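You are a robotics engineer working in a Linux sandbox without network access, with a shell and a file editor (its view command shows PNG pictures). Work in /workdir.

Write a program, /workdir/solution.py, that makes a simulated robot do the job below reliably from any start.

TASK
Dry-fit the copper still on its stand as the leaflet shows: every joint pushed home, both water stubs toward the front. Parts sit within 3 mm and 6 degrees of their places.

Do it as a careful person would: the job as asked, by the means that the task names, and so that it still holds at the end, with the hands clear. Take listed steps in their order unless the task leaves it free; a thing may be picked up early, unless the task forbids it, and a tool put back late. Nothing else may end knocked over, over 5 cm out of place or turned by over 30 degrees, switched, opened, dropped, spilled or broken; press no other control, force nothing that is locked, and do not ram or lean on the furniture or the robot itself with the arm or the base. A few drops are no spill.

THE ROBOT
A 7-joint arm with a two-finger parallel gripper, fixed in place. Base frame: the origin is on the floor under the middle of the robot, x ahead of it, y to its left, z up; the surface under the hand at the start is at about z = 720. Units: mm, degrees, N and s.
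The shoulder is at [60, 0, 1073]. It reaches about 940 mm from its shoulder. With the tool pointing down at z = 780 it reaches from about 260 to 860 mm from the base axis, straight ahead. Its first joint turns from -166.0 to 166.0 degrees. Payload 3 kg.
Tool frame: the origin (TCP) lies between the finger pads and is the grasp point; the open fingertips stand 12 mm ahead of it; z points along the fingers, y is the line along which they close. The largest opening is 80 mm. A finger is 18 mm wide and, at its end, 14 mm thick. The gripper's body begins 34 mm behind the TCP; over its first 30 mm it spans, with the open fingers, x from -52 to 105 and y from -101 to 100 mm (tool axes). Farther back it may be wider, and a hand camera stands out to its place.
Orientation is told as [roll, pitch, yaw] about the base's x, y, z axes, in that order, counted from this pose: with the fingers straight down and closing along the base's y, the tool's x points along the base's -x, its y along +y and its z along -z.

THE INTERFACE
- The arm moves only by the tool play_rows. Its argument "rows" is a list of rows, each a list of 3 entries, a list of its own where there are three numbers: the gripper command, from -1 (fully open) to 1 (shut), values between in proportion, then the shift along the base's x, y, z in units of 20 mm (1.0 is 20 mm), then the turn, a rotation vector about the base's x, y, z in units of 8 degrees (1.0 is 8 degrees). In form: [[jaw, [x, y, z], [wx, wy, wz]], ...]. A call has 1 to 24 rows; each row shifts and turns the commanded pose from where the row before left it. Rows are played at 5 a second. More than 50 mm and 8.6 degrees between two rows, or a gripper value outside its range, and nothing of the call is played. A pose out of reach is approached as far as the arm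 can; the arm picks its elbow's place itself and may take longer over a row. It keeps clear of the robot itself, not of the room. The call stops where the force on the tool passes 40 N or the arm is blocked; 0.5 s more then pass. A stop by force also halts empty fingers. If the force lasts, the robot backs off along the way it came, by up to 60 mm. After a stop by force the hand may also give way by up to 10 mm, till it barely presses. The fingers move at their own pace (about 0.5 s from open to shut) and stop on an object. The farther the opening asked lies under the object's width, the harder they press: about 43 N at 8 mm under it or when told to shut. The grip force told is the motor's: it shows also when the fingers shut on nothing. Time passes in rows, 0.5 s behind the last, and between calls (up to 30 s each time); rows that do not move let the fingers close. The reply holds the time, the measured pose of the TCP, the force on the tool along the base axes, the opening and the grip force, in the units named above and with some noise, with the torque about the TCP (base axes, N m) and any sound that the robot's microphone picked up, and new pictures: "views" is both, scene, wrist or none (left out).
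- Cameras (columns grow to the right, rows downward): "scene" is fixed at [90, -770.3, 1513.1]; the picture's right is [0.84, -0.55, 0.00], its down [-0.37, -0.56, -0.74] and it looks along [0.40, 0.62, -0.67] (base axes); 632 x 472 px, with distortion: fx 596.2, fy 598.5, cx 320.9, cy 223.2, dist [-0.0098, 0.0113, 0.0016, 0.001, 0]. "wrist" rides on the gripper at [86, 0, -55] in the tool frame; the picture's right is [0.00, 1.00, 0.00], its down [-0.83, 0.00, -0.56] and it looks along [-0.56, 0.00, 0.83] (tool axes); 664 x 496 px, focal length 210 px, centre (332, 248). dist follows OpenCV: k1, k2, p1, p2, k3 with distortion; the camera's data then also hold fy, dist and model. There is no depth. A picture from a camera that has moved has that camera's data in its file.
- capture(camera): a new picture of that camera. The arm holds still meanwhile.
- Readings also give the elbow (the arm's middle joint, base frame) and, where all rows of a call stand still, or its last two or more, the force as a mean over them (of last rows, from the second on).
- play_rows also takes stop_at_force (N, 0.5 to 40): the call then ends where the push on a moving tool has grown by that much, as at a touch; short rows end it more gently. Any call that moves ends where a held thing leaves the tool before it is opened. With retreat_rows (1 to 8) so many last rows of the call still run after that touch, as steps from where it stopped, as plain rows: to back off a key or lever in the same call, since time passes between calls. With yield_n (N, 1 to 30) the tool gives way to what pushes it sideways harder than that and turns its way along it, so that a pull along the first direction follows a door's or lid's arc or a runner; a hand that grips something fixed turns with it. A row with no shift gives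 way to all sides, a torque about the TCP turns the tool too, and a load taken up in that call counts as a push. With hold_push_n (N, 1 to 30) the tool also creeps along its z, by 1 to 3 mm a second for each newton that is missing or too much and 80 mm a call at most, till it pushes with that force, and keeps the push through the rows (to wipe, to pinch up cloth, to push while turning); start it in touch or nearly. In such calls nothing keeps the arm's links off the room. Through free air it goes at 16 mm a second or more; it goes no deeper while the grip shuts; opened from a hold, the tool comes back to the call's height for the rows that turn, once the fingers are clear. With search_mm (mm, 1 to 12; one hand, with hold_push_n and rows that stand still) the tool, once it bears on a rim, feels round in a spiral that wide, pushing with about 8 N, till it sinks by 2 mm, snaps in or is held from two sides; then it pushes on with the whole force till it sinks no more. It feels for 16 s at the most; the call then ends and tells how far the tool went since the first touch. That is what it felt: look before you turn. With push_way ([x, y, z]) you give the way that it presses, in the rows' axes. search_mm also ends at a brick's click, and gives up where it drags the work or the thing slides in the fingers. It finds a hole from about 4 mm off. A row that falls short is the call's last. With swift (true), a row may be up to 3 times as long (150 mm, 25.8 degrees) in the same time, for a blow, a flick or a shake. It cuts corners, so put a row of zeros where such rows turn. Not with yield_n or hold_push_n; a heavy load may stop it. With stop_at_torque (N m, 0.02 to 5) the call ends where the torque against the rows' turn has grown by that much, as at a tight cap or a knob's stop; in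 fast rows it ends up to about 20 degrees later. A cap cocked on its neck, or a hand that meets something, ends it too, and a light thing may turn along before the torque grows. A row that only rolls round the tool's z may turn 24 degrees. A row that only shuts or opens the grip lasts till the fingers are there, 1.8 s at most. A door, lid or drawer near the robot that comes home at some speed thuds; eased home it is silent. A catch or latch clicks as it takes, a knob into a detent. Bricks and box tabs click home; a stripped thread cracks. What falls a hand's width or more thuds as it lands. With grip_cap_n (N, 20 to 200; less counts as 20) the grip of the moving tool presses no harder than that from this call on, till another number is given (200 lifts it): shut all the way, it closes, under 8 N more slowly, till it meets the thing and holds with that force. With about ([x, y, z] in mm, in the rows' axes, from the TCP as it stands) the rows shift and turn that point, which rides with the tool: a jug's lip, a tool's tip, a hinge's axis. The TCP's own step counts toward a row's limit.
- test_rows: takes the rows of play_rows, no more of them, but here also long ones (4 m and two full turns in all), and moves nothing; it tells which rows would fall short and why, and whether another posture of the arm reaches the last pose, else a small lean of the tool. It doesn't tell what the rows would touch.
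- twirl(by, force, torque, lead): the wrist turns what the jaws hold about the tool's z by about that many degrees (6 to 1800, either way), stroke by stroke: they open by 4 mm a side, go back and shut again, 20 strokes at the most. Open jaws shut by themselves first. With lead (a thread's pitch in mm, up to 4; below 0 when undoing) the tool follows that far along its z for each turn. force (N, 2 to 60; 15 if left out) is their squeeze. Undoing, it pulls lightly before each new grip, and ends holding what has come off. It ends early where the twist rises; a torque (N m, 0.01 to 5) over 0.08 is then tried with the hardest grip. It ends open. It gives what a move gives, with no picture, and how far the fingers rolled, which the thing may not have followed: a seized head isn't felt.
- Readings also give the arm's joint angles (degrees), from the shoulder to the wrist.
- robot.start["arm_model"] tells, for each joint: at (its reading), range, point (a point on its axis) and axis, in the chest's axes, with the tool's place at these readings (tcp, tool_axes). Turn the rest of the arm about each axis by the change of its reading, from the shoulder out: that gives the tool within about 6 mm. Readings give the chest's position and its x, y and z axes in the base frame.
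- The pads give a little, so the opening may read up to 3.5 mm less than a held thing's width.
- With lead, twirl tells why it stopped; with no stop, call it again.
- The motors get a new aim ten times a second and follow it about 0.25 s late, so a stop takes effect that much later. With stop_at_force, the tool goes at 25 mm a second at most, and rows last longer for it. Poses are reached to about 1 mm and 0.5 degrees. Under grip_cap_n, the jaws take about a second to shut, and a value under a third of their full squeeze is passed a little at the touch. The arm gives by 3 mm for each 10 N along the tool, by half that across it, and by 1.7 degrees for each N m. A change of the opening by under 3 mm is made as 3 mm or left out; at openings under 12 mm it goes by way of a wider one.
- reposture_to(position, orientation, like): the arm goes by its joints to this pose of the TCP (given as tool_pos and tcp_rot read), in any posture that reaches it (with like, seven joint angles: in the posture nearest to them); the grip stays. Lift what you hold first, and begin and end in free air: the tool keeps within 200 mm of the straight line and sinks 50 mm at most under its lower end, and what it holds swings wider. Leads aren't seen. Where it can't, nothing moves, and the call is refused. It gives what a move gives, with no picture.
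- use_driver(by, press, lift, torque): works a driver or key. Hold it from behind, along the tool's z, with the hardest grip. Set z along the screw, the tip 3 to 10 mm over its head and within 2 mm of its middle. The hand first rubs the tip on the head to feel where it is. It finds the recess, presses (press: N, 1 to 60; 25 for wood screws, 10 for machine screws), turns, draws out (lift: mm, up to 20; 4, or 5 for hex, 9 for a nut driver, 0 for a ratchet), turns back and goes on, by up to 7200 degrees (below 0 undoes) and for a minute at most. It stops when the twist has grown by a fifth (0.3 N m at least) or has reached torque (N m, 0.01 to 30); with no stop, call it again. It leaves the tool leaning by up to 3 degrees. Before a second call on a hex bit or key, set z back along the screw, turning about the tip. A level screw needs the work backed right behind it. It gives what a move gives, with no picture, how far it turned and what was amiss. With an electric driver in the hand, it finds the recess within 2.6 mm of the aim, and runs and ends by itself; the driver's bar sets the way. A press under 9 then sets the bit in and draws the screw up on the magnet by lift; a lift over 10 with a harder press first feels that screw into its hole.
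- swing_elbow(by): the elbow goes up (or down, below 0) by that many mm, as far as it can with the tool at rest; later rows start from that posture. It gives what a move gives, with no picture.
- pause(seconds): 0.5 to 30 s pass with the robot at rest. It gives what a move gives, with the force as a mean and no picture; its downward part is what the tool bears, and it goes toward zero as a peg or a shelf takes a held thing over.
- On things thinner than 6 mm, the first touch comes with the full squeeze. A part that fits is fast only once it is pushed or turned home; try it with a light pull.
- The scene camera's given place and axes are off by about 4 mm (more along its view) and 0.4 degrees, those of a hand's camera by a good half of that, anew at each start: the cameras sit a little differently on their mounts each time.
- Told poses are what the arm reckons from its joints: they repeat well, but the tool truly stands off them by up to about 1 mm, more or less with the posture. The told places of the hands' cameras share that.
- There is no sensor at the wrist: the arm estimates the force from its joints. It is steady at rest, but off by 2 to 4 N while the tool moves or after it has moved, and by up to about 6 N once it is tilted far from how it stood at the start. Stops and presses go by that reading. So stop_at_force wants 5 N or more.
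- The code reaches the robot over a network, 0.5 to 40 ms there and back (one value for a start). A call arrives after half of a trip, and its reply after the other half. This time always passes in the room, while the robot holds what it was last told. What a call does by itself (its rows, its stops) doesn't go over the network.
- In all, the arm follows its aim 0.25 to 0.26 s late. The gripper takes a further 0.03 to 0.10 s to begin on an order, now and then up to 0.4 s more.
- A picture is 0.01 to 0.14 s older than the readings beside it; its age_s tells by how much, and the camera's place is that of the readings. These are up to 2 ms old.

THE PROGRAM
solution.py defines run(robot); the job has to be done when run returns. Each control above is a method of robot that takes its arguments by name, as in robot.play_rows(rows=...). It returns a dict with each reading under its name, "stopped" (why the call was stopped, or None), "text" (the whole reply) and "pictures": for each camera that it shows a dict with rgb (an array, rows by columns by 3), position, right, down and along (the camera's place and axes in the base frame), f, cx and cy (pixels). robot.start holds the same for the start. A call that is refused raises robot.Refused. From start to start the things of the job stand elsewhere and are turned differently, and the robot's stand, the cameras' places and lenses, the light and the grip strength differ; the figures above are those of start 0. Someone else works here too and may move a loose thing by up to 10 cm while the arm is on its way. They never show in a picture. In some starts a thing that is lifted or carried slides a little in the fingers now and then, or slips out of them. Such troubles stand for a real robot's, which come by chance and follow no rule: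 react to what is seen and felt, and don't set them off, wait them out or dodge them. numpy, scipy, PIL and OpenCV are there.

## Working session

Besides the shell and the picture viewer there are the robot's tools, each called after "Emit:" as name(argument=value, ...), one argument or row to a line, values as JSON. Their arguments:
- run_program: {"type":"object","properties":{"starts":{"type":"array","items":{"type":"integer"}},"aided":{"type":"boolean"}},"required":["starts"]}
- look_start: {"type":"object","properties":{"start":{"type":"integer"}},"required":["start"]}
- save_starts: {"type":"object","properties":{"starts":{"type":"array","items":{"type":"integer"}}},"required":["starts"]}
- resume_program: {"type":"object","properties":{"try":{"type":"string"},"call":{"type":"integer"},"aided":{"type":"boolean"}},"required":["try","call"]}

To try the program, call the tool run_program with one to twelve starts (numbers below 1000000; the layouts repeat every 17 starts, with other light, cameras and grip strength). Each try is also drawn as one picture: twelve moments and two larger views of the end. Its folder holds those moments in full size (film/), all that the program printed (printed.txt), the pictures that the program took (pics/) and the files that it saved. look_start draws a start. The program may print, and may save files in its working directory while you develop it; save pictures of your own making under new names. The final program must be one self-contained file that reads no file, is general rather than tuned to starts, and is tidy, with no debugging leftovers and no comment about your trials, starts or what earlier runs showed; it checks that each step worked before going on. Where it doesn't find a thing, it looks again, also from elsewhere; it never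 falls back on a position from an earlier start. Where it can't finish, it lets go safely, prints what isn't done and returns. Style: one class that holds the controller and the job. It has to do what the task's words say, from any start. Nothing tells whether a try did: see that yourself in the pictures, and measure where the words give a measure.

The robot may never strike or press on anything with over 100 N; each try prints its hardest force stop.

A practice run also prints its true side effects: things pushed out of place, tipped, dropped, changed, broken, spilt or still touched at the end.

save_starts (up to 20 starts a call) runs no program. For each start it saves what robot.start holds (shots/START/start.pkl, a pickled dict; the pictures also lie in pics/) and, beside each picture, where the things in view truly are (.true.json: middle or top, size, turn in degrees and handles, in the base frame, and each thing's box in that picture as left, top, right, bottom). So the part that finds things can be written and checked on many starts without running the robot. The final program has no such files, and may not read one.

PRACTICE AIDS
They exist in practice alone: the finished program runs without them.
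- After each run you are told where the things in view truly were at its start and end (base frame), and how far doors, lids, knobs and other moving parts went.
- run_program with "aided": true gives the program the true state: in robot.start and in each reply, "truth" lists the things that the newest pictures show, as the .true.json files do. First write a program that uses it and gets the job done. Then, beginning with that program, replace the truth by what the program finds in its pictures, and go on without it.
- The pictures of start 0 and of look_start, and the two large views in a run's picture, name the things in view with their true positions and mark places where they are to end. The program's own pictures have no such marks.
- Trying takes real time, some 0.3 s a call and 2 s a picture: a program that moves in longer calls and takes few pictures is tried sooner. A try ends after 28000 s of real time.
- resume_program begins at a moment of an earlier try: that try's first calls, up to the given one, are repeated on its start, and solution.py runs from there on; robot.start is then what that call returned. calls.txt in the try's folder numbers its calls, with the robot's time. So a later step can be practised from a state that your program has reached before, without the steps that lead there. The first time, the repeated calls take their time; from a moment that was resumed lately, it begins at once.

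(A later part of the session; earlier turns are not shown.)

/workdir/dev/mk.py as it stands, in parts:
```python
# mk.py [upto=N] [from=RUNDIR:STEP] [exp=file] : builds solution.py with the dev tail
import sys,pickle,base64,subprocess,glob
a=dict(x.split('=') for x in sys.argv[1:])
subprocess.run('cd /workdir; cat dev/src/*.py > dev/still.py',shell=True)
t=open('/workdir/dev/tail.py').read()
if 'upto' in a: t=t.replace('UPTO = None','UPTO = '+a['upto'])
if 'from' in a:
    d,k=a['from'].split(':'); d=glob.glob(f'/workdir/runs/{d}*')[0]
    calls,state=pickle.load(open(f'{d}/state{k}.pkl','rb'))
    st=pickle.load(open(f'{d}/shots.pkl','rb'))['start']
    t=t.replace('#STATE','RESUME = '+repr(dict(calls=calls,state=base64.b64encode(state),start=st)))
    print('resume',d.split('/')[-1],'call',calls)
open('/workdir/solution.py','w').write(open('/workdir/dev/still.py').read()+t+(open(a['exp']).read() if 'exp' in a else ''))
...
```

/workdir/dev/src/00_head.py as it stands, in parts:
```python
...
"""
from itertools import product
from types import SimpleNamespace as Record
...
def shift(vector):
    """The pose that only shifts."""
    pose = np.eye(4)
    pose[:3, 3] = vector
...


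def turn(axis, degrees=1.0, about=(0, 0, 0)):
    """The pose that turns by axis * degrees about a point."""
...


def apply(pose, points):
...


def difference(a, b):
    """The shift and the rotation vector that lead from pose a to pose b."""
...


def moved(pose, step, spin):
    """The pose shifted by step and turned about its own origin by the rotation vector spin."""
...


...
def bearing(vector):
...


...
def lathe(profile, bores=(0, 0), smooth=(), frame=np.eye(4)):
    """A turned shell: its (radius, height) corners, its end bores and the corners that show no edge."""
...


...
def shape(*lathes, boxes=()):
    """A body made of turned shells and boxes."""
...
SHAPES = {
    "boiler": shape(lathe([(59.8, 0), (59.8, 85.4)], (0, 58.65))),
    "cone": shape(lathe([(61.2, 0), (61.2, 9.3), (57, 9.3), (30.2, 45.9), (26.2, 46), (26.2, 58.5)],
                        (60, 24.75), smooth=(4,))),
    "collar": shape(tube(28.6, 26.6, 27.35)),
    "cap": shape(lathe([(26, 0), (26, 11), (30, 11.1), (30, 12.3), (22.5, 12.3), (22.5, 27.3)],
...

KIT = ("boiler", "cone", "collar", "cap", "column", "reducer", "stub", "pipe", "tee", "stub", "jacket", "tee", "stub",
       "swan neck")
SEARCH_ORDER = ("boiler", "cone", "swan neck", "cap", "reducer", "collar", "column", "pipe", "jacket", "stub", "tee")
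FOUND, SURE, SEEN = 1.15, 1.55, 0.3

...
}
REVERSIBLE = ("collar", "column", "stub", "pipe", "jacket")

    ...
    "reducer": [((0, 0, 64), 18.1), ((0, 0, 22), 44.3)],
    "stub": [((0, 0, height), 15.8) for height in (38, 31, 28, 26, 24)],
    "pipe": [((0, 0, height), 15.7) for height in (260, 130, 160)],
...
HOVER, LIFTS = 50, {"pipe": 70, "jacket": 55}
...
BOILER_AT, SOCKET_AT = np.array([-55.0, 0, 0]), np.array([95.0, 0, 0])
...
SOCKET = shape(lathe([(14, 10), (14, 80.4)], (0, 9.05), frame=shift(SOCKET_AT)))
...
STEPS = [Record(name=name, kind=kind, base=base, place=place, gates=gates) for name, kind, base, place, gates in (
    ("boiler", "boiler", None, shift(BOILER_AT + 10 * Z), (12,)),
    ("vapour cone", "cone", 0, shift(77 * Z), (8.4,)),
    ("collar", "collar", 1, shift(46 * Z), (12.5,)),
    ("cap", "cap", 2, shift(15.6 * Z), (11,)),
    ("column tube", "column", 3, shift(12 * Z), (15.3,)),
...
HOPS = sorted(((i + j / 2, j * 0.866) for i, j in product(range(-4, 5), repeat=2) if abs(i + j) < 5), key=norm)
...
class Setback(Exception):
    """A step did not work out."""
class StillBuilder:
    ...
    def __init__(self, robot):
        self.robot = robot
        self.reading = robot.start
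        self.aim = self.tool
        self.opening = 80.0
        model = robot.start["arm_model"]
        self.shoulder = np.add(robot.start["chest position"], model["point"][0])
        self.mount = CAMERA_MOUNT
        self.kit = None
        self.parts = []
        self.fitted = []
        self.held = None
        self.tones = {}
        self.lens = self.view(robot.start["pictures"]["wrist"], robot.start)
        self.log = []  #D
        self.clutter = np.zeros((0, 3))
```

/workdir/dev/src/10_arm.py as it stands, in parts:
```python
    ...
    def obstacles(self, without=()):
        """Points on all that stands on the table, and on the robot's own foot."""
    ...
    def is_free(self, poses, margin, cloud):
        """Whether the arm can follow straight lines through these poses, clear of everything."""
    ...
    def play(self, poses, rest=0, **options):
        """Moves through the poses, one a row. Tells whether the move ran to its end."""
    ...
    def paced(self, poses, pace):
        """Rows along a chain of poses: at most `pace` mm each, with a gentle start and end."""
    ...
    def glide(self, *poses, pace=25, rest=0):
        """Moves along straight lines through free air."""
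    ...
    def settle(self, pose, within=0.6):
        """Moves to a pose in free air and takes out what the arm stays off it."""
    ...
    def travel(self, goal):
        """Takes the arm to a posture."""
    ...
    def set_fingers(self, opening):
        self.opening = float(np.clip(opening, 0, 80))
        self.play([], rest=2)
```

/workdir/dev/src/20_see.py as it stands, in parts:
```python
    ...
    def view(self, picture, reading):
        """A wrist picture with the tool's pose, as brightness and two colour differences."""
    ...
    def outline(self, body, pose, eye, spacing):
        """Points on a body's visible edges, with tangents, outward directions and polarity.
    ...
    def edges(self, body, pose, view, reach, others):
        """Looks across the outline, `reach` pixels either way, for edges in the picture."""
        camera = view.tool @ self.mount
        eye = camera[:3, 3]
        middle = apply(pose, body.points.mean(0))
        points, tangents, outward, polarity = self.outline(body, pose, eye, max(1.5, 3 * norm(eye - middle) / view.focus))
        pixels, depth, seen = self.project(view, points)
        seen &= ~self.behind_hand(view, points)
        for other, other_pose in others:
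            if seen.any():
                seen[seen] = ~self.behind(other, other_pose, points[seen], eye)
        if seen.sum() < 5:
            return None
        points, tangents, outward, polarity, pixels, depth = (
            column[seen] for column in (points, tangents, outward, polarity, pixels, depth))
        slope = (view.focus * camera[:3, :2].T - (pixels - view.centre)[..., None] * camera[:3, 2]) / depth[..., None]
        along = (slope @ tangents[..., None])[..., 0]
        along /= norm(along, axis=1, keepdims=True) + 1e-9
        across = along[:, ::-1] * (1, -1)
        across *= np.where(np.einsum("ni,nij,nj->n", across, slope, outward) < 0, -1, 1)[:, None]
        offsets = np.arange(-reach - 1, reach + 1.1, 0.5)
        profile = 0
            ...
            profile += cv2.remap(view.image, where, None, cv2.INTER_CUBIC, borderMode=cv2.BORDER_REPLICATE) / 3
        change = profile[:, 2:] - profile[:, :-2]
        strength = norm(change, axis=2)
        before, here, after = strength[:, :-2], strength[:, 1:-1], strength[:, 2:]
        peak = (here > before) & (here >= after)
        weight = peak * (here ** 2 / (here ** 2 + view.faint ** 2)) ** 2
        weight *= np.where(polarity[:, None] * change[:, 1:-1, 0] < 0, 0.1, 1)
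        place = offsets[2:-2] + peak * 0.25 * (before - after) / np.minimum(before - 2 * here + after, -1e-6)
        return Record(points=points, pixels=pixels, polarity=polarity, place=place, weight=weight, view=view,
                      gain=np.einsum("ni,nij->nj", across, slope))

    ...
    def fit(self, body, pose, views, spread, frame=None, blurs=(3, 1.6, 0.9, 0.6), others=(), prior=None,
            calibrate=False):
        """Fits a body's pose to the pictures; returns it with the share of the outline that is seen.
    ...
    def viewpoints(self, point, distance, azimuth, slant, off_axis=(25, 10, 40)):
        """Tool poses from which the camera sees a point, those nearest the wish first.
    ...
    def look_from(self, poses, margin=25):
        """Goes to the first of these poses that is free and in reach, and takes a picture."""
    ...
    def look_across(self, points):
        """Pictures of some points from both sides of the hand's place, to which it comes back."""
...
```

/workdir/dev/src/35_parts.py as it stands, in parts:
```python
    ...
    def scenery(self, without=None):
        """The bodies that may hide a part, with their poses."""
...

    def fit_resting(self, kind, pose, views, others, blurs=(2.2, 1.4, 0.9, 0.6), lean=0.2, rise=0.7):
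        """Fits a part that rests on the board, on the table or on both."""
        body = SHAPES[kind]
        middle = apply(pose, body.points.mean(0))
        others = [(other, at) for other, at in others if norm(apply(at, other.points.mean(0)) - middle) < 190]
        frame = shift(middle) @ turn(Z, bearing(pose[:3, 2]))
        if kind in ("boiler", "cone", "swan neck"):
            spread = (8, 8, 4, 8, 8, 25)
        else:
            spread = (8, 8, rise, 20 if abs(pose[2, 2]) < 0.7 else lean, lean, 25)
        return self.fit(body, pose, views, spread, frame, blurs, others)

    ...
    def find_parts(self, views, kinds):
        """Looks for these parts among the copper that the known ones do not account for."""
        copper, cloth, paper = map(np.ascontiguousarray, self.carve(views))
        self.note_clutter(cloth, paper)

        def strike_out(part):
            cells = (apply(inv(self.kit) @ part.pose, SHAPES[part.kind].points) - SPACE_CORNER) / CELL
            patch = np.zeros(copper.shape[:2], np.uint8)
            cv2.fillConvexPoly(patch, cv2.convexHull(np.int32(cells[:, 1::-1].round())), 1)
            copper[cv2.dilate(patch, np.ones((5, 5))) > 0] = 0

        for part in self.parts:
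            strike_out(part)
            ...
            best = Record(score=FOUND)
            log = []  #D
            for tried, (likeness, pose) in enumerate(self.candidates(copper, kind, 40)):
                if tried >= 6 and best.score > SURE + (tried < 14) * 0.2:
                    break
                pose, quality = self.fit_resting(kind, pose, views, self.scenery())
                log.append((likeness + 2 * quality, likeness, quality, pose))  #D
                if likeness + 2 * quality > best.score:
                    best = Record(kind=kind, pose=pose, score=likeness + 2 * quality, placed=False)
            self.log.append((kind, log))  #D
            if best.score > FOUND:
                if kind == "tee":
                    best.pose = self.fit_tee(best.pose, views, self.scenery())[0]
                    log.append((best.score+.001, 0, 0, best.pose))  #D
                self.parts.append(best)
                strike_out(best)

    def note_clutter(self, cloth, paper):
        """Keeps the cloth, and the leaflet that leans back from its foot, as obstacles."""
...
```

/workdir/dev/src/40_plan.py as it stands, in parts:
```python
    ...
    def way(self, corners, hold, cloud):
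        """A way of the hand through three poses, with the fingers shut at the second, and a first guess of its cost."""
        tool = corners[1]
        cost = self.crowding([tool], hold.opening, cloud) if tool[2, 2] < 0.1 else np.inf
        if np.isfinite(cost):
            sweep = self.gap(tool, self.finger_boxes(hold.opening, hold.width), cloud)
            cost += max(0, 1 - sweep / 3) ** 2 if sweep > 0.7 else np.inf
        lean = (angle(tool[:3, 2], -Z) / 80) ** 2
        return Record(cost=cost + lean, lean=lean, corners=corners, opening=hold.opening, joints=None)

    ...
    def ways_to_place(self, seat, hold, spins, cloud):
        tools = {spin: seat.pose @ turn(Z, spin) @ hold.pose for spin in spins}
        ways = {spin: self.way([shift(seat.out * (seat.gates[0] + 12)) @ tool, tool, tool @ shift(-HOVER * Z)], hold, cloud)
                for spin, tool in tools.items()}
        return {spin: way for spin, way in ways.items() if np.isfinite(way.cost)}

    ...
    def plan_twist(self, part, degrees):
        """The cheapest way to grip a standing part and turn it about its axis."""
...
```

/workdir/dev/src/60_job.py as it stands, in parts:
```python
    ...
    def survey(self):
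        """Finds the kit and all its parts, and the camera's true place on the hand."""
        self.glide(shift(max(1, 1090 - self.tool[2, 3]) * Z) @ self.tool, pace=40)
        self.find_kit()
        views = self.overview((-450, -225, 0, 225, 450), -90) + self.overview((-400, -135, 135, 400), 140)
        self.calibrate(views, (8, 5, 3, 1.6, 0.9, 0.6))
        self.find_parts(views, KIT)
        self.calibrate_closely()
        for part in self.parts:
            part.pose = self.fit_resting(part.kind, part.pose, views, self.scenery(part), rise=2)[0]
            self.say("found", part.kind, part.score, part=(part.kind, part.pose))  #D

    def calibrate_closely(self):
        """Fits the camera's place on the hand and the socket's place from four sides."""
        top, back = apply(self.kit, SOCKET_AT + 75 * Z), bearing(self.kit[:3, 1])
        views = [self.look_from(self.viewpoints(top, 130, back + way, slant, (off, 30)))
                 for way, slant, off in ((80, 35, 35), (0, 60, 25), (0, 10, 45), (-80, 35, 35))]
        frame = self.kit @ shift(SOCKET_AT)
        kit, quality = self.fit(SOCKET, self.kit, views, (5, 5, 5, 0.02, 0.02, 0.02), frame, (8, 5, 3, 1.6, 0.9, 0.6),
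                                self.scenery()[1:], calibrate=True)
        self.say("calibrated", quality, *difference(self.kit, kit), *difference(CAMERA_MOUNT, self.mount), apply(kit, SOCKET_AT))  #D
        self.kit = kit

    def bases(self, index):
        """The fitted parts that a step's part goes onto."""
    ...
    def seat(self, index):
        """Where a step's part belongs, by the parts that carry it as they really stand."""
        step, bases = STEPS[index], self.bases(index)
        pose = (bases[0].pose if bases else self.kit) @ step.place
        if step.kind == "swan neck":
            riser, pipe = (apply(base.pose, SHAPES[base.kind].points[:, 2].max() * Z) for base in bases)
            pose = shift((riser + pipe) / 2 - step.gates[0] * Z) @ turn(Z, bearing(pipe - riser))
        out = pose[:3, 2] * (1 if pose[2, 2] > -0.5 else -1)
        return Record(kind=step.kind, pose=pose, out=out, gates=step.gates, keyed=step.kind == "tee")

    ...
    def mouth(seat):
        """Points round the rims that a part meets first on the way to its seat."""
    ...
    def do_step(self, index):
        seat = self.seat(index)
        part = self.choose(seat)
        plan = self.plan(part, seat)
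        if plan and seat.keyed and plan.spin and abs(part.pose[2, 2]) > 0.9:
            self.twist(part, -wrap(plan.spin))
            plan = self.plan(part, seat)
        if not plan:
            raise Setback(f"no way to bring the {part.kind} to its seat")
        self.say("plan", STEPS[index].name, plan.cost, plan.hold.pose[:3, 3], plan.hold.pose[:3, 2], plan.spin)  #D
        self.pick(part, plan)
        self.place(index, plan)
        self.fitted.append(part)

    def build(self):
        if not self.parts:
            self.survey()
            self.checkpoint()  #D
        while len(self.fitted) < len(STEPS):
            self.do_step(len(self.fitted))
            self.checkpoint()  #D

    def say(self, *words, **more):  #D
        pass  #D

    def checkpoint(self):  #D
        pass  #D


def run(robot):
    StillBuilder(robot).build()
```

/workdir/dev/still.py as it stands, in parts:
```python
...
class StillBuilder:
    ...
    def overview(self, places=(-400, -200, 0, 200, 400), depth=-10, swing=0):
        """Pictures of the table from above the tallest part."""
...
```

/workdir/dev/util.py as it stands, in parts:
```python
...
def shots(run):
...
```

View /tmp/a.png

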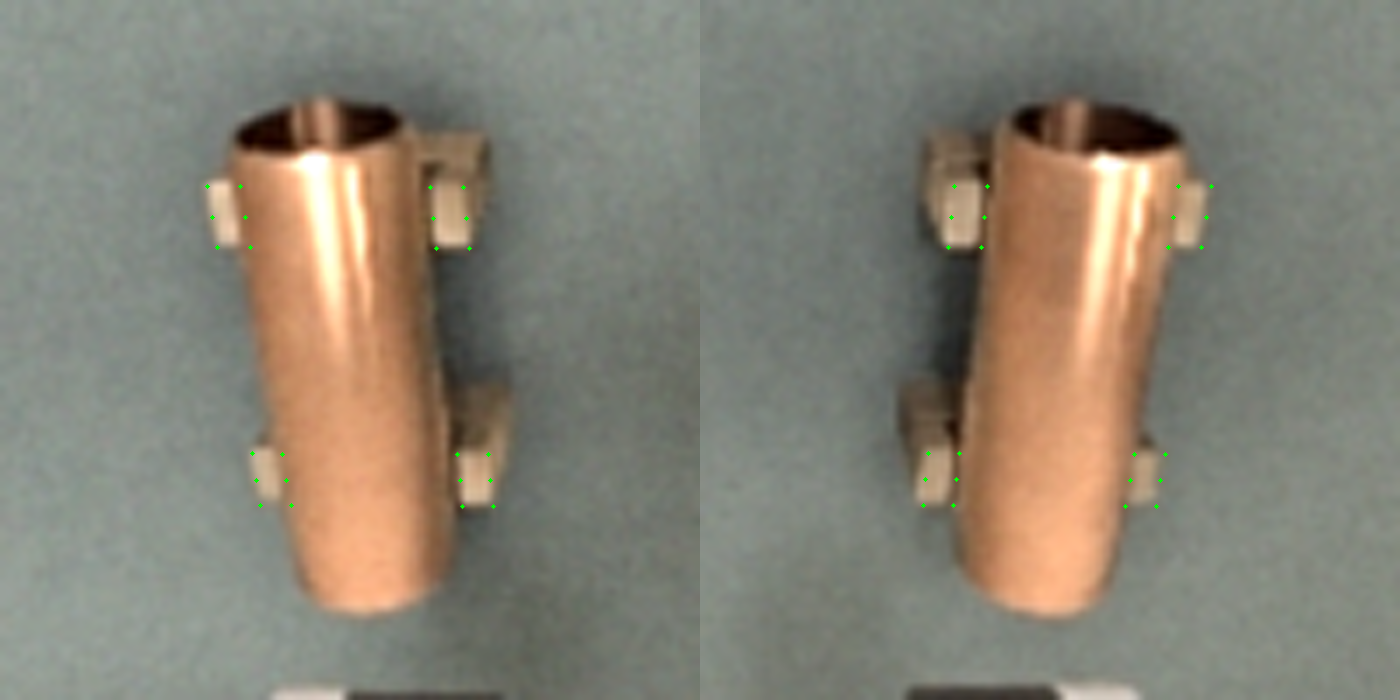

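```bash
cd /workdir; python3 - <<'E'
def sub(p,a,b,n=1):
    p='/workdir/dev/src/'+p; s=open(p).read(); assert a in s,(p,a); open(p,'w').write(s.replace(a,b))
sub('00_head.py','(38, 31, 28, 26, 24)','(38, 31, 23)')
sub('35_parts.py','''        if kind in ("boiler", "cone", "swan neck"):
            spread = (8, 8, 4, 8, 8, 25)
        else:
            spread = (8, 8, rise, 20 if abs(pose[2, 2]) < 0.7 else lean, lean, 25)
''','''        spin = 25 if kind in KEYED else 0.001
        if kind in ("boiler", "cone", "swan neck"):
            spread = (8, 8, 4, 8, 8, spin)
        else:
            spread = (8, 8, 0.7, spin, lean, 25) if abs(pose[2, 2]) < 0.7 else (8, 8, 0.7, lean, lean, spin)
''')
sub('35_parts.py',', rise=0.7)',')')
sub('00_head.py','''REVERSIBLE = ''','''KEYED = ("tee", "swan neck")
REVERSIBLE = ''')
sub('40_plan.py','if sweep > 0.7 else','if sweep > 1 else')
sub('40_plan.py','''        tools = {spin: seat.pose @ turn''','''        tools = {spin: shift(seat.short * seat.out) @ seat.pose @ turn''')
sub('40_plan.py','(seat.gates[0] + 12))','(seat.gates[0] - seat.short + 15))')
sub('20_see.py','''        points, tangents, outward, polarity = self.outline(body, pose, eye, max(1.5, 3 * norm(eye - middle) / view.focus))
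''','''        points, tangents, outward, polarity = self.outline(body, pose, eye, max(1.5, 3 * norm(eye - middle) / view.focus))
''')
sub('60_job.py','''        self.calibrate_closely()
        for part in self.parts:
            part.pose = self.fit_resting(part.kind, part.pose, views, self.scenery(part), rise=2)[0]
''','''        self.calibrate_closely(views)
        for part in self.parts:  #D
''')
sub('60_job.py','def calibrate_closely(self):','def calibrate_closely(self, views):')
sub('60_job.py','''        views = [self.look_from(self.viewpoints(top, 130, back + way, slant, (off, 30)))
                 for''','''        close = [self.look_from(self.viewpoints(top, 130, back + way, slant, (off, 30)))
                 for''')
sub('60_job.py','self.fit(SOCKET, self.kit, views, (5','self.fit(SOCKET, self.kit, views + close, (5')
sub('60_job.py','''        self.kit = kit
''','''        correction, self.kit = kit @ inv(self.kit), kit
        self.clutter = apply(correction, self.clutter)
        for part in self.parts:
            part.pose = correction @ part.pose
''')
sub('60_job.py','''gates=step.gates, keyed=step.kind == "tee")''','''gates=step.gates, keyed=step.kind == "tee",
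                      short=3 * (out[2] < 0.5))''')
E
cat > dev/src/50_handle.py <<'E'

    # ---------------------------------------------------------------- measuring closely

    @staticmethod
    def surface(part):
        return apply(part.pose, SHAPES[part.kind].points[::7])

    def measure(self, part, views):
        """Fits a known part to close pictures; tells how much of its outline is where it should be."""
        body, others, blurs = SHAPES[part.kind], self.scenery(part), (5, 3, 1.6, 0.9, 0.6)
        if not part.placed:
            pose, quality = self.fit_resting(part.kind, part.pose, views, others, blurs)
        elif part.kind == "pipe":
            frame = shift(apply(self.kit, SOCKET_AT + 40 * Z))
            standing = frame @ turn(Z, bearing(self.kit[:3, 0]))
            fits = [self.fit(PIPE_TOP, pose, views, (0.001, 0.001, 1, 2, 2, 0.001), frame, (9, *blurs), others)
                    for pose in (standing, shift(standing[:3, 3] - part.pose[:3, 3]) @ part.pose)]
            pose, quality = max(fits, key=lambda fit: fit[1])
        else:
            lean, spin = (1, 8) if part.kind in KEYED else (0.1, 0.001)
            spread = (2, 2, 2, 0.001, 2, 8) if abs(part.pose[2, 2]) < 0.5 else (2, 2, 2, lean, lean, spin)
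            frame = shift(self.surface(part).mean(0)) @ turn(Z, bearing(part.pose[:3, 2]))
            pose, quality = self.fit(body, part.pose, views, spread, frame, blurs, others)
        self.say("measure", part.kind, quality, *difference(part.pose, pose), part=(part.kind, pose))  #D
        if quality > SEEN:
            part.pose = pose
        return quality

    def measure_held(self, views):
        """Fits the held part's place in the hand, allowing that it has slid."""
        part = self.held
        riding = [Record(**vars(view) | dict(tool=np.eye(4), held=[])) for view in views]
        firm, slid = (self.fit(SHAPES[part.kind], part.in_hand, riding, spread, np.eye(4), blurs) for spread, blurs in (
            ((0.3, 0.2, 0.3, 0.2, 0.3, 0.2), (2, 1.2, 0.8, 0.6)), ((6, 0.3, 6, 1, 10, 1), (9, 6, 4, 2.5, 1.6, 0.9, 0.6))))
        pose, quality = slid if slid[1] > firm[1] + 0.05 else firm
        self.say("held", part.kind, firm[1], *difference(part.in_hand, firm[0]), "slid", slid[1], *difference(part.in_hand, slid[0]))  #D
        part.in_hand = pose
        return quality

    # ---------------------------------------------------------------- picking and placing

    def probe(self, *poses, force, pace=0.8):
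        """Feels its way along poses; tells whether it got there without meeting that much force."""
        return self.play(self.paced(poses, pace), rest=1, stop_at_force=force)

    def grip(self, part, plan):
        """Measures a part from close by and shuts the fingers on it."""
        part.pose = plan.pose
        self.opening = plan.hold.opening
        self.travel(plan.pick.joints)
        grip = inv(part.pose) @ plan.pick.corners[1]
        if self.measure(part, self.look_across(self.surface(part))) < SEEN:
            raise Setback(f"the {part.kind} is not where it was")
        tool = part.pose @ grip
        self.settle(tool @ shift(-30 * Z))
        if not self.probe(tool, force=8, pace=5):
            raise Setback(f"the fingers met something on the way to the {part.kind}")
        self.settle(tool)
        self.set_fingers(0)
        self.say("gripped", self.reading["width"], plan.hold.width, *difference(tool, self.tool))  #D
        if abs(self.reading["width"] - plan.hold.width) > 3.5 or self.reading["width"] < 1:
            raise Setback(f"the fingers did not shut well on the {part.kind}")
        step, spin = difference(np.eye(4), inv(self.tool) @ tool)
        part.in_hand = moved(np.eye(4), step * (1, 0, 1), spin * Y) @ inv(grip)
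        self.held = part

    def pick(self, part, plan):
        self.grip(part, plan)
        self.glide(shift(LIFTS.get(part.kind, 35) * Z) @ self.aim, pace=8)

    def height(self, tool, out):
        """How far the tool is from a pose, against the way in."""
        return np.dot(self.tool[:3, 3] - tool[:3, 3], out)

    def enter(self, tool, out, gate):
        """Feels for the way past a rim `gate` mm before the seat; returns the tool's seat in line with it."""
        across = np.linalg.svd([out])[2][1:]
        for hop in HOPS:
            trial = shift(0.9 * (hop @ across)) @ tool
            if any(hop):
                self.play([shift(2.5 * out) @ self.aim, shift(out * (gate + 2)) @ trial])
            self.probe(shift(out * (gate + 2)) @ trial, shift(out * (gate - 4.5)) @ trial, force=8, pace=1)
            self.say("enter", gate, hop, self.height(tool, out), (self.tool[:3, 3] - tool[:3, 3]) @ across.T)  #D
            if self.height(tool, out) < gate - 2.5:
                return trial
        raise Setback(f"the {self.held.kind} did not find its joint")

    def slide(self, tool, out, height):
        """Slides the held part along its guide to that far before the seat."""
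        if self.height(tool, out) > height + 2:
            self.probe(shift(out * height) @ tool, force=10, pace=5)
            self.say("slid", height, self.height(tool, out))  #D

    def push_home(self, tool, out):
        for force in (12, 22):
            self.probe(shift(-9 * out) @ tool, force=force, pace=1)
            self.say("push", force, self.height(tool, out))  #D
            if self.height(tool, out) < 1.5:
                return
        if abs(self.height(tool, out)) > 6:
            raise Setback(f"the {self.held.kind} did not go home")

    def shift_grip(self, step):
        """Takes hold of the held part anew, a little way along it."""
        part, width = self.held, self.reading["width"]
        pose, self.held = self.tool @ part.in_hand, None
        self.set_fingers(width + 8)
        self.glide(shift(step) @ self.aim, pace=5, rest=1)
        self.set_fingers(0)
        self.held, part.in_hand = part, shift(-step @ self.tool[:3, :3]) @ part.in_hand

    def let_go(self, opening):
        part = self.held
        part.pose = self.tool @ part.in_hand
        self.held = None
        self.set_fingers(opening)
        self.glide(self.aim @ shift(-HOVER * Z), pace=12)

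    def place(self, index, plan):
        part, step = self.held, STEPS[index]
        self.travel(plan.place.joints)
        seat = self.seat(index)
        views = self.look_across(self.mouth(seat))
        for base in self.bases(index):
            self.measure(base, views)
        self.measure_held(views)
        seat = self.seat(index)
        tool = seat.pose @ turn(Z, plan.spin) @ inv(part.in_hand)
        self.settle(shift(seat.out * (seat.gates[0] + 4)) @ tool)
        for gate in seat.gates:
            self.slide(tool, seat.out, gate + 3)
            tool = self.enter(tool, seat.out, gate)
        if index < 7:
            drift = (apply(self.kit, BOILER_AT) - seat.pose[:3, 3]) * (1, 1, 0)
            tool = shift(drift * min(1, 0.8 / (norm(drift) + 1e-9))) @ tool
        self.slide(tool, seat.out, max(2, seat.short))
        if seat.short:
            self.shift_grip(10 * seat.out)
            tool = shift(10 * seat.out) @ tool
        self.push_home(tool, seat.out)
        self.let_go(plan.hold.opening)
        part.placed = True
        if part.kind not in KEYED:
            part.pose = shift(part.pose[:3, 3] - seat.pose[:3, 3]) @ seat.pose
        self.measure(part, self.look_across(self.surface(part)))
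        self.say("placed", step.name, *difference(seat.pose, part.pose))  #D

    def twist(self, part, degrees):
        """Turns a standing part about its own axis."""
        plan = self.plan_twist(part, degrees)
        turned = part.pose @ turn(Z, degrees)
        self.grip(part, plan)
        rest = bearing((inv(part.pose) @ turned)[:3, 0])
        poses = [part.pose @ turn(Z, share * rest) @ inv(part.pose) @ self.aim for share in np.linspace(0, 1, 12)]
        self.glide(*[shift(1.5 * Z) @ pose for pose in poses], pace=8)
        self.probe(shift(-0.5 * Z) @ poses[-1], force=6)
        self.let_go(plan.hold.opening)
E
python3 - <<'E'
def sub(p,a,b,n=1):
    p='/workdir/dev/src/'+p; s=open(p).read(); assert a in s,(p,a); open(p,'w').write(s.replace(a,b))
sub('00_head.py','''KIT = ("boiler"''','''PIPE_TOP = shape(lathe([(7.85, 220), (7.85, 273.9)], (0, 6.9), smooth=(0,)))

KIT = ("boiler"''')
sub('10_arm.py','''        self.opening = float(np.clip(opening, 0, 80))
        self.play([], rest=2)''','''        self.opening = float(np.clip(opening, 0, 80))
        self.play([], rest=1)''')
E
python3 dev/mk.py
```

```text
(no output)
```

```bash
cd /workdir; cat > /tmp/c.py <<'E'
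import sys; sys.path.insert(0,'/workdir/dev')
from util import *
b,at,S=shots('011')
def check(part,views,pose):
    body=SHAPES[part.kind]; others=b.scenery(part); good=[]
    for v in views:
        f=b.edges(body,pose,v,3,others)
        eye=(v.tool@b.mount)[:3,3]; mid=apply(pose,body.points.mean(0))
        full=len(b.outline(body,pose,eye,max(1.5,3*norm(eye-mid)/v.focus))[0])
        if f and len(f.points)>.6*full and norm(eye-mid)<380: good.append(v)
    if not good: return None
    return b.fit(body,pose,good,(1,1,.5,.1,.1,.1),None,(1.6,.9,.6),others)[1]
for i in range(13,73,6):
    V=[at(i),at(i+1)]; t=time.time()
    o=[]
    for p in b.parts:
        q=check(p,V,p.pose)
        if q is not None: o.append(f"{p.kind[:4]} {q:.2f}/{check(p,V,shift((25,15,0))@p.pose) or 0:.2f}")
    print(i,round(time.time()-t,1),' '.join(o))
E
python3 /tmp/c.py
```

```text
13 0.2 boil 0.56/0.09 coll 0.64/0.08
19 0.2 cone 0.71/0.08 cap 0.59/0.10 redu 0.70/0.12
25 0.2 cap 0.60/0.06 coll 0.67/0.09
31 0.3 swan 0.64/0.21 cap 0.59/0.07 redu 0.61/0.06
37 0.3 swan 0.70/0.34 colu 0.74/0.05 stub 0.62/0.15 stub 0.60/0.20 tee 0.63/0.17
43 0.1 redu 0.73/0.09
49 0.3 stub 0.69/0.07 stub 0.59/0.11 stub 0.61/0.13 tee 0.68/0.12 tee 0.63/0.17
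55 0.4 pipe 0.76/0.38 jack 0.60/0.13 stub 0.54/0.14 stub 0.57/0.12 tee 0.64/0.08 tee 0.58/0.16
61 0.2 stub 0.62/0.15 stub 0.68/0.24 tee 0.67/0.04
67 0.2 redu 0.61/0.23 stub 0.54/0.19
```

```bash
cd /workdir; python3 - <<'E'
def sub(p,a,b,n=1):
    p='/workdir/dev/src/'+p; s=open(p).read(); assert a in s,(p,a); open(p,'w').write(s.replace(a,b))
sub('00_head.py','self.fitted = []','self.fitted = {}')
sub('00_head.py','FOUND, SURE, SEEN = 1.15, 1.55, 0.3','FOUND, SURE = 1.15, 1.55  # scores of a part in the overview\nGONE, SEEN = 0.25, 0.36  # shares of an outline that the pictures confirm')
sub('50_handle.py','''    def measure_held(self''','''    def is_gone(self, part, views, within=380):
        """Whether the pictures show a part's place well, and the part is not there."""
        body, others, telling = SHAPES[part.kind], self.scenery(part), []
        middle = self.surface(part).mean(0)
        for view in views:
            eye = (view.tool @ self.mount)[:3, 3]
            found = norm(eye - middle) < within and self.edges(body, part.pose, view, 3, others)
            if found and found.share > 0.6:
                telling.append(view)
        if not telling:
            return False
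        quality = self.fit(body, part.pose, telling, (1, 1, 0.5, 0.1, 0.1, 0.1), None, (1.6, 0.9, 0.6), others)[1]
        if quality < 0.42: self.say("is_gone?", part.kind, quality, len(telling))  #D
        return quality < GONE

    def measure_held(self''')
sub('20_see.py','''        points, tangents, outward, polarity, pixels, depth = (''','''        share = seen.mean()
        points, tangents, outward, polarity, pixels, depth = (''')
sub('20_see.py','place=place, weight=weight, view=view,','place=place, weight=weight, view=view, share=share,')
sub('50_handle.py','''        if self.measure(part, self.look_across(self.surface(part))) < SEEN:
            raise Setback(f"the {part.kind} is not where it was")
''','''        views = self.look_across(self.surface(part))
        if self.measure(part, views) < SEEN:
            part.doubted = True
            raise Setback(f"the {part.kind} is not where it was")
        for other in self.parts:
            if other is not part and not other.placed and self.is_gone(other, views):
                raise Setback(f"the {other.kind} is no longer where it was")
''')
sub('35_parts.py','placed=False)','placed=False, doubted=False)')
sub('35_parts.py','''        self.note_clutter(cloth, paper)
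''','''        self.note_clutter(cloth, paper)
''')
sub('50_handle.py','''        self.settle(shift(seat.out * (seat.gates[0] + 4)) @ tool)
        for gate in seat.gates:
''','''        if part.kind == "swan neck":
            self.catch_pipe(seat, tool)
        else:
            self.settle(shift(seat.out * (seat.gates[0] + 4)) @ tool)
        for gate in seat.gates:
''')
sub('50_handle.py','''    def push_home(self''','''    def catch_pipe(self, seat, tool):
        """Sets one end of the swan neck on the pipe, which can rock, and draws it in line with the riser."""
        end = apply(seat.pose, 75 * X)
        dipped = turn(seat.pose[:3, 1], 3, about=end) @ tool
        lean = (self.top(self.fitted[7]) - end) * (1, 1, 0)
        self.say("catch", lean)  #D
        self.settle(shift(lean + (seat.gates[0] + 4) * Z) @ dipped)
        self.probe(shift(lean + (seat.gates[0] - 5) * Z) @ dipped, force=8, pace=1)
        self.settle(shift((seat.gates[0] - 5) * Z) @ dipped, within=0.5)
        self.probe(shift((seat.gates[0] - 5) * Z) @ tool, force=8, pace=0.5)

    def push_home(self''')
sub('50_handle.py','''    def measure(self, part, views):''','''    @staticmethod
    def top(part):
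        return apply(part.pose, SHAPES[part.kind].points[:, 2].max() * Z)

    def measure(self, part, views):''')
sub('50_handle.py','''            self.settle(shift(seat.out * (seat.gates[0] + 4)) @ tool)
        for gate in seat.gates:
            self.slide(tool, seat.out, gate + 3)
            tool = self.enter(tool, seat.out, gate)
''','''            self.settle(shift(seat.out * (seat.gates[0] + 4)) @ tool)
            for gate in seat.gates:
                self.slide(tool, seat.out, gate + 3)
                tool = self.enter(tool, seat.out, gate)
''')
sub('50_handle.py','''        self.say("placed", step.name''','''        self.fitted[index] = part
        self.say("placed", step.name''')
sub('60_job.py','''            riser, pipe = (apply(base.pose, SHAPES[base.kind].points[:, 2].max() * Z) for base in bases)
            pose = shift((riser + pipe) / 2 - step.gates[0] * Z) @ turn(Z, bearing(pipe - riser))
''','''            riser = self.top(bases[0])
            pose = shift(riser - step.gates[0] * Z) @ turn(Z, bearing(apply(self.kit, SOCKET_AT) - riser)) @ shift(75 * X)
''')
sub('60_job.py','''        self.place(index, plan)
        self.fitted.append(part)

    def build(self):
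        if not self.parts:
            self.survey()
            self.checkpoint()  #D
        while len(self.fitted) < len(STEPS):
            self.do_step(len(self.fitted))
            self.checkpoint()  #D
''','''        self.place(index, plan)

    def take_stock(self):
        """Looks over the whole table again, drops what is no longer in its place and looks for it."""
        views = self.overview((-450, -225, 0, 225, 450), -90) + self.overview((-400, -135, 135, 400), 140)
        gone = [part for part in self.parts if part.doubted or self.is_gone(part, views, 520)]
        self.parts = [part for part in self.parts if not any(part is other for other in gone)]
        self.fitted = {index: part for index, part in self.fitted.items() if not any(part is other for other in gone)}
        self.find_parts(views, self.missing())
        self.say("stock", [part.kind for part in gone], "missing", self.missing())  #D
        for part in self.parts[-len(gone) or 99:]:  #D
            self.say("found", part.kind, part.score, part.pose[:3, 3], part.pose[:3, 2], part=(part.kind, part.pose))  #D

    def missing(self):
        return list((Counter(KIT) - Counter(part.kind for part in self.parts)).elements())

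    def recover(self):
        """Frees the hand after a setback and finds out how things stand."""
        if self.held and self.reading["width"] > 1 and abs(self.reading["width"] - self.held.width) < 4:
            raise KeyboardInterrupt
        if self.held:
            self.parts = [part for part in self.parts if part is not self.held]
            self.held = None
        self.set_fingers(min(80, self.reading["width"] + 20))
        cloud = self.obstacles()
        for pose in (self.aim @ shift(-HOVER * Z), shift(HOVER * Z) @ self.aim):
            if self.is_free([pose], 10, cloud):
                self.glide(pose, pace=12)
                break
        self.take_stock()

    def build(self):
        if not self.parts:
            self.survey()
            self.checkpoint()  #D
        setbacks = 0
        while len(self.fitted) < len(STEPS) and setbacks < 4:
            try:
                self.do_step(min(set(range(len(STEPS))) - set(self.fitted)))
                self.checkpoint()  #D
            except Setback as trouble:
                self.say("SETBACK", trouble)  #D
                setbacks += 1
                self.recover()
        back = bearing(self.kit[:3, 1])
        views = [self.look_from(self.viewpoints(apply(self.kit, (60, 0, 200)), 200, back + way, 55)) for way in (40, -40)]
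        for index, part in self.fitted.items():
            self.measure(part, views)
''')
sub('50_handle.py','''        self.held = part

''','''        self.held, part.width = part, self.reading["width"]

''')
sub('00_head.py','from itertools','from collections import Counter\nfrom itertools')
sub('60_job.py','''        self.calibrate_closely(views)
''','''        self.calibrate_closely(views)
        self.say("missing", self.missing())  #D
''')
E
python3 dev/mk.py
```

```text
(no output)
```

Emit:
run_program(
  starts=[0,4,6],
  aided=true,
)

```text
start 0: the program ran to its end; ended at 808 s after 546 calls; force stops 0; side effects: still jacket is still touched; picture: runs/012_start0/film.png
truly, at the start (base frame, mm): riveted copper boiler middle [579.0, 306.0, 774.0], turned 149.0 degrees; vapour cone middle [339.0, 268.0, 761.0], turned 165.0 degrees; still collar middle [565.0, 120.0, 745.0], turned -90.0 degrees; still cap middle [470.0, 120.0, 745.0], turned -90.0 degrees; column tube middle [344.0, -240.0, 772.0], turned -65.0 degrees; column reducer middle [380.0, 120.0, 766.0], turned -90.0 degrees; copper stub middle [491.0, -435.0, 755.0], turned -170.0 degrees; long condenser pipe middle [575.0, -390.0, 869.0], turned -90.0 degrees; jacket tee middle [490.0, -312.0, 761.0], turned -90.0 degrees; water jacket middle [575.0, -465.0, 792.0], turned -90.0 degrees; jacket tee middle [589.0, -544.0, 749.0], turned -28.0 degrees; copper stub middle [400.0, -335.0, 748.0], turned -90.0 degrees; copper stub middle [400.0, -405.0, 748.0], turned -90.0 degrees; swan neck middle [359.0, -20.0, 749.0], turned 75.0 degrees; still stand middle [500.0, -95.0, 772.0], turned -90.0 degrees; still kit board middle [465.0, -95.0, 751.0], turned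 -90.0 degrees
truly, at the end (base frame, mm): riveted copper boiler middle [500.0, -40.0, 784.0], turned 149.0 degrees; vapour cone middle [500.0, -40.0, 848.0], turned 106.0 degrees; still collar middle [500.0, -40.0, 878.0], turned -45.0 degrees; still cap middle [500.0, -41.0, 893.0], turned 0.0 degrees; column tube middle [500.0, -41.0, 932.0], turned -110.0 degrees; column reducer middle [500.0, -41.0, 978.0], turned 165.0 degrees; copper stub middle [500.0, -41.0, 1023.0], turned -123.0 degrees; long condenser pipe middle [498.0, -188.0, 909.0], turned -150.0 degrees; jacket tee middle [492.0, -189.0, 840.0], turned -180.0 degrees; water jacket middle [497.0, -186.0, 939.0], turned -75.0 degrees; jacket tee middle [589.0, -544.0, 749.0], turned -28.0 degrees; copper stub middle [460.0, -189.0, 836.0], turned -85.0 degrees; copper stub middle [400.0, -405.0, 748.0], turned -90.0 degrees; swan neck middle [359.0, -20.0, 749.0], turned 75.0 degrees; still stand middle [500.0, -95.0, 772.0], turned -90.0 degrees; still kit board middle [465.0, -95.0, 751.0], turned -90.0 degrees
fitted 10 t 808.1 real 1415 pics 79

start 4: the program ran to its end; ended at 879 s after 559 calls; force stops 0; side effects: still jacket is still touched; picture: runs/012_start4/film.png
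truly, at the start (base frame, mm): riveted copper boiler middle [118.0, 750.0, 774.0], turned -148.0 degrees; vapour cone middle [-6.0, 622.0, 758.0], turned 14.0 degrees; still collar middle [279.0, 661.0, 745.0], turned -45.0 degrees; still cap middle [212.0, 594.0, 745.0], turned -45.0 degrees; column tube middle [642.0, 451.0, 740.0], turned 133.0 degrees; column reducer middle [148.0, 530.0, 766.0], turned -45.0 degrees; copper stub middle [616.0, 142.0, 755.0], turned -116.0 degrees; long condenser pipe middle [647.0, 308.0, 869.0], turned -45.0 degrees; jacket tee middle [532.0, 303.0, 761.0], turned -45.0 degrees; water jacket middle [700.0, 255.0, 792.0], turned -45.0 degrees; jacket tee middle [591.0, 214.0, 761.0], turned 23.0 degrees; copper stub middle [484.0, 223.0, 748.0], turned -45.0 degrees; copper stub middle [534.0, 173.0, 748.0], turned -45.0 degrees; swan neck middle [313.0, 291.0, 749.0], turned -29.0 degrees; still stand middle [385.0, 463.0, 772.0], turned -45.0 degrees; still kit board middle [361.0, 438.0, 751.0], turned -45.0 degrees
truly, at the end (base frame, mm): riveted copper boiler middle [347.0, 503.0, 784.0], turned -28.0 degrees; vapour cone middle [347.0, 503.0, 848.0], turned 119.0 degrees; still collar middle [347.0, 503.0, 878.0], turned -61.0 degrees; still cap middle [346.0, 503.0, 893.0], turned 45.0 degrees; column tube middle [346.0, 503.0, 932.0], turned -64.0 degrees; column reducer middle [346.0, 503.0, 978.0], turned 75.0 degrees; copper stub middle [346.0, 503.0, 1023.0], turned 170.0 degrees; long condenser pipe middle [451.0, 396.0, 909.0], turned 105.0 degrees; jacket tee middle [446.0, 391.0, 840.0], turned -135.0 degrees; water jacket middle [450.0, 398.0, 940.0], turned -45.0 degrees; jacket tee middle [591.0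, 214.0, 761.0], turned 23.0 degrees; copper stub middle [424.0, 368.0, 836.0], turned -40.0 degrees; copper stub middle [534.0, 173.0, 748.0], turned -45.0 degrees; swan neck middle [312.0, 291.0, 749.0], turned -29.0 degrees; still stand middle [385.0, 463.0, 772.0], turned -45.0 degrees; still kit board middle [361.0, 438.0, 751.0], turned -45.0 degrees
fitted 10 t 878.9 real 1584 pics 79

start 6: the program ran to its end; ended at 946 s after 609 calls; force stops 0; side effects: none; picture: runs/012_start6/film.png
truly, at the start (base frame, mm): riveted copper boiler middle [574.0, 359.0, 774.0], turned -101.0 degrees; vapour cone middle [343.0, 437.0, 756.0], turned 111.0 degrees; still collar middle [565.0, 220.0, 745.0], turned -90.0 degrees; still cap middle [470.0, 220.0, 745.0], turned -90.0 degrees; column tube middle [685.0, -135.0, 741.0], turned -94.0 degrees; column reducer middle [357.0, 280.0, 766.0], turned -36.0 degrees; copper stub middle [459.0, -353.0, 755.0], turned 47.0 degrees; long condenser pipe middle [575.0, -290.0, 869.0], turned -90.0 degrees; jacket tee middle [490.0, -212.0, 761.0], turned -90.0 degrees; water jacket middle [575.0, -365.0, 792.0], turned -90.0 degrees; jacket tee middle [660.0, -359.0, 739.0], turned -96.0 degrees; copper stub middle [400.0, -235.0, 748.0], turned -90.0 degrees; copper stub middle [400.0, -305.0, 748.0], turned -90.0 degrees; swan neck middle [333.0, 123.0, 749.0], turned 92.0 degrees; still stand middle [500.0, 5.0, 772.0], turned -90.0 degrees; still kit board middle [465.0, 5.0, 751.0], turned -90.0 degrees
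truly, at the end (base frame, mm): riveted copper boiler middle [500.0, 61.0, 784.0], turned 168.0 degrees; vapour cone middle [500.0, 61.0, 848.0], turned -83.0 degrees; still collar middle [500.0, 60.0, 878.0], turned -16.0 degrees; still cap middle [500.0, 60.0, 893.0], turned 46.0 degrees; column tube middle [500.0, 60.0, 932.0], turned -104.0 degrees; column reducer middle [500.0, 60.0, 978.0], turned 130.0 degrees; copper stub middle [500.0, 60.0, 1023.0], turned -163.0 degrees; long condenser pipe middle [500.0, -89.0, 909.0], turned 150.0 degrees; jacket tee middle [504.0, -94.0, 841.0], turned -46.0 degrees; water jacket middle [575.0, -365.0, 792.0], turned -90.0 degrees; jacket tee middle [660.0, -359.0, 739.0], turned -96.0 degrees; copper stub middle [400.0, -235.0, 748.0], turned -90.0 degrees; copper stub middle [400.0, -305.0, 748.0], turned -90.0 degrees; swan neck middle [333.0, 123.0, 749.0], turned 92.0 degrees; still stand middle [500.0, 6.0, 772.0], turned -90.0 degrees; still kit board middle [465.0, 5.0, 751.0], turned -90.0 degrees
fitted 9 t 946.1 real 1539 pics 111
```

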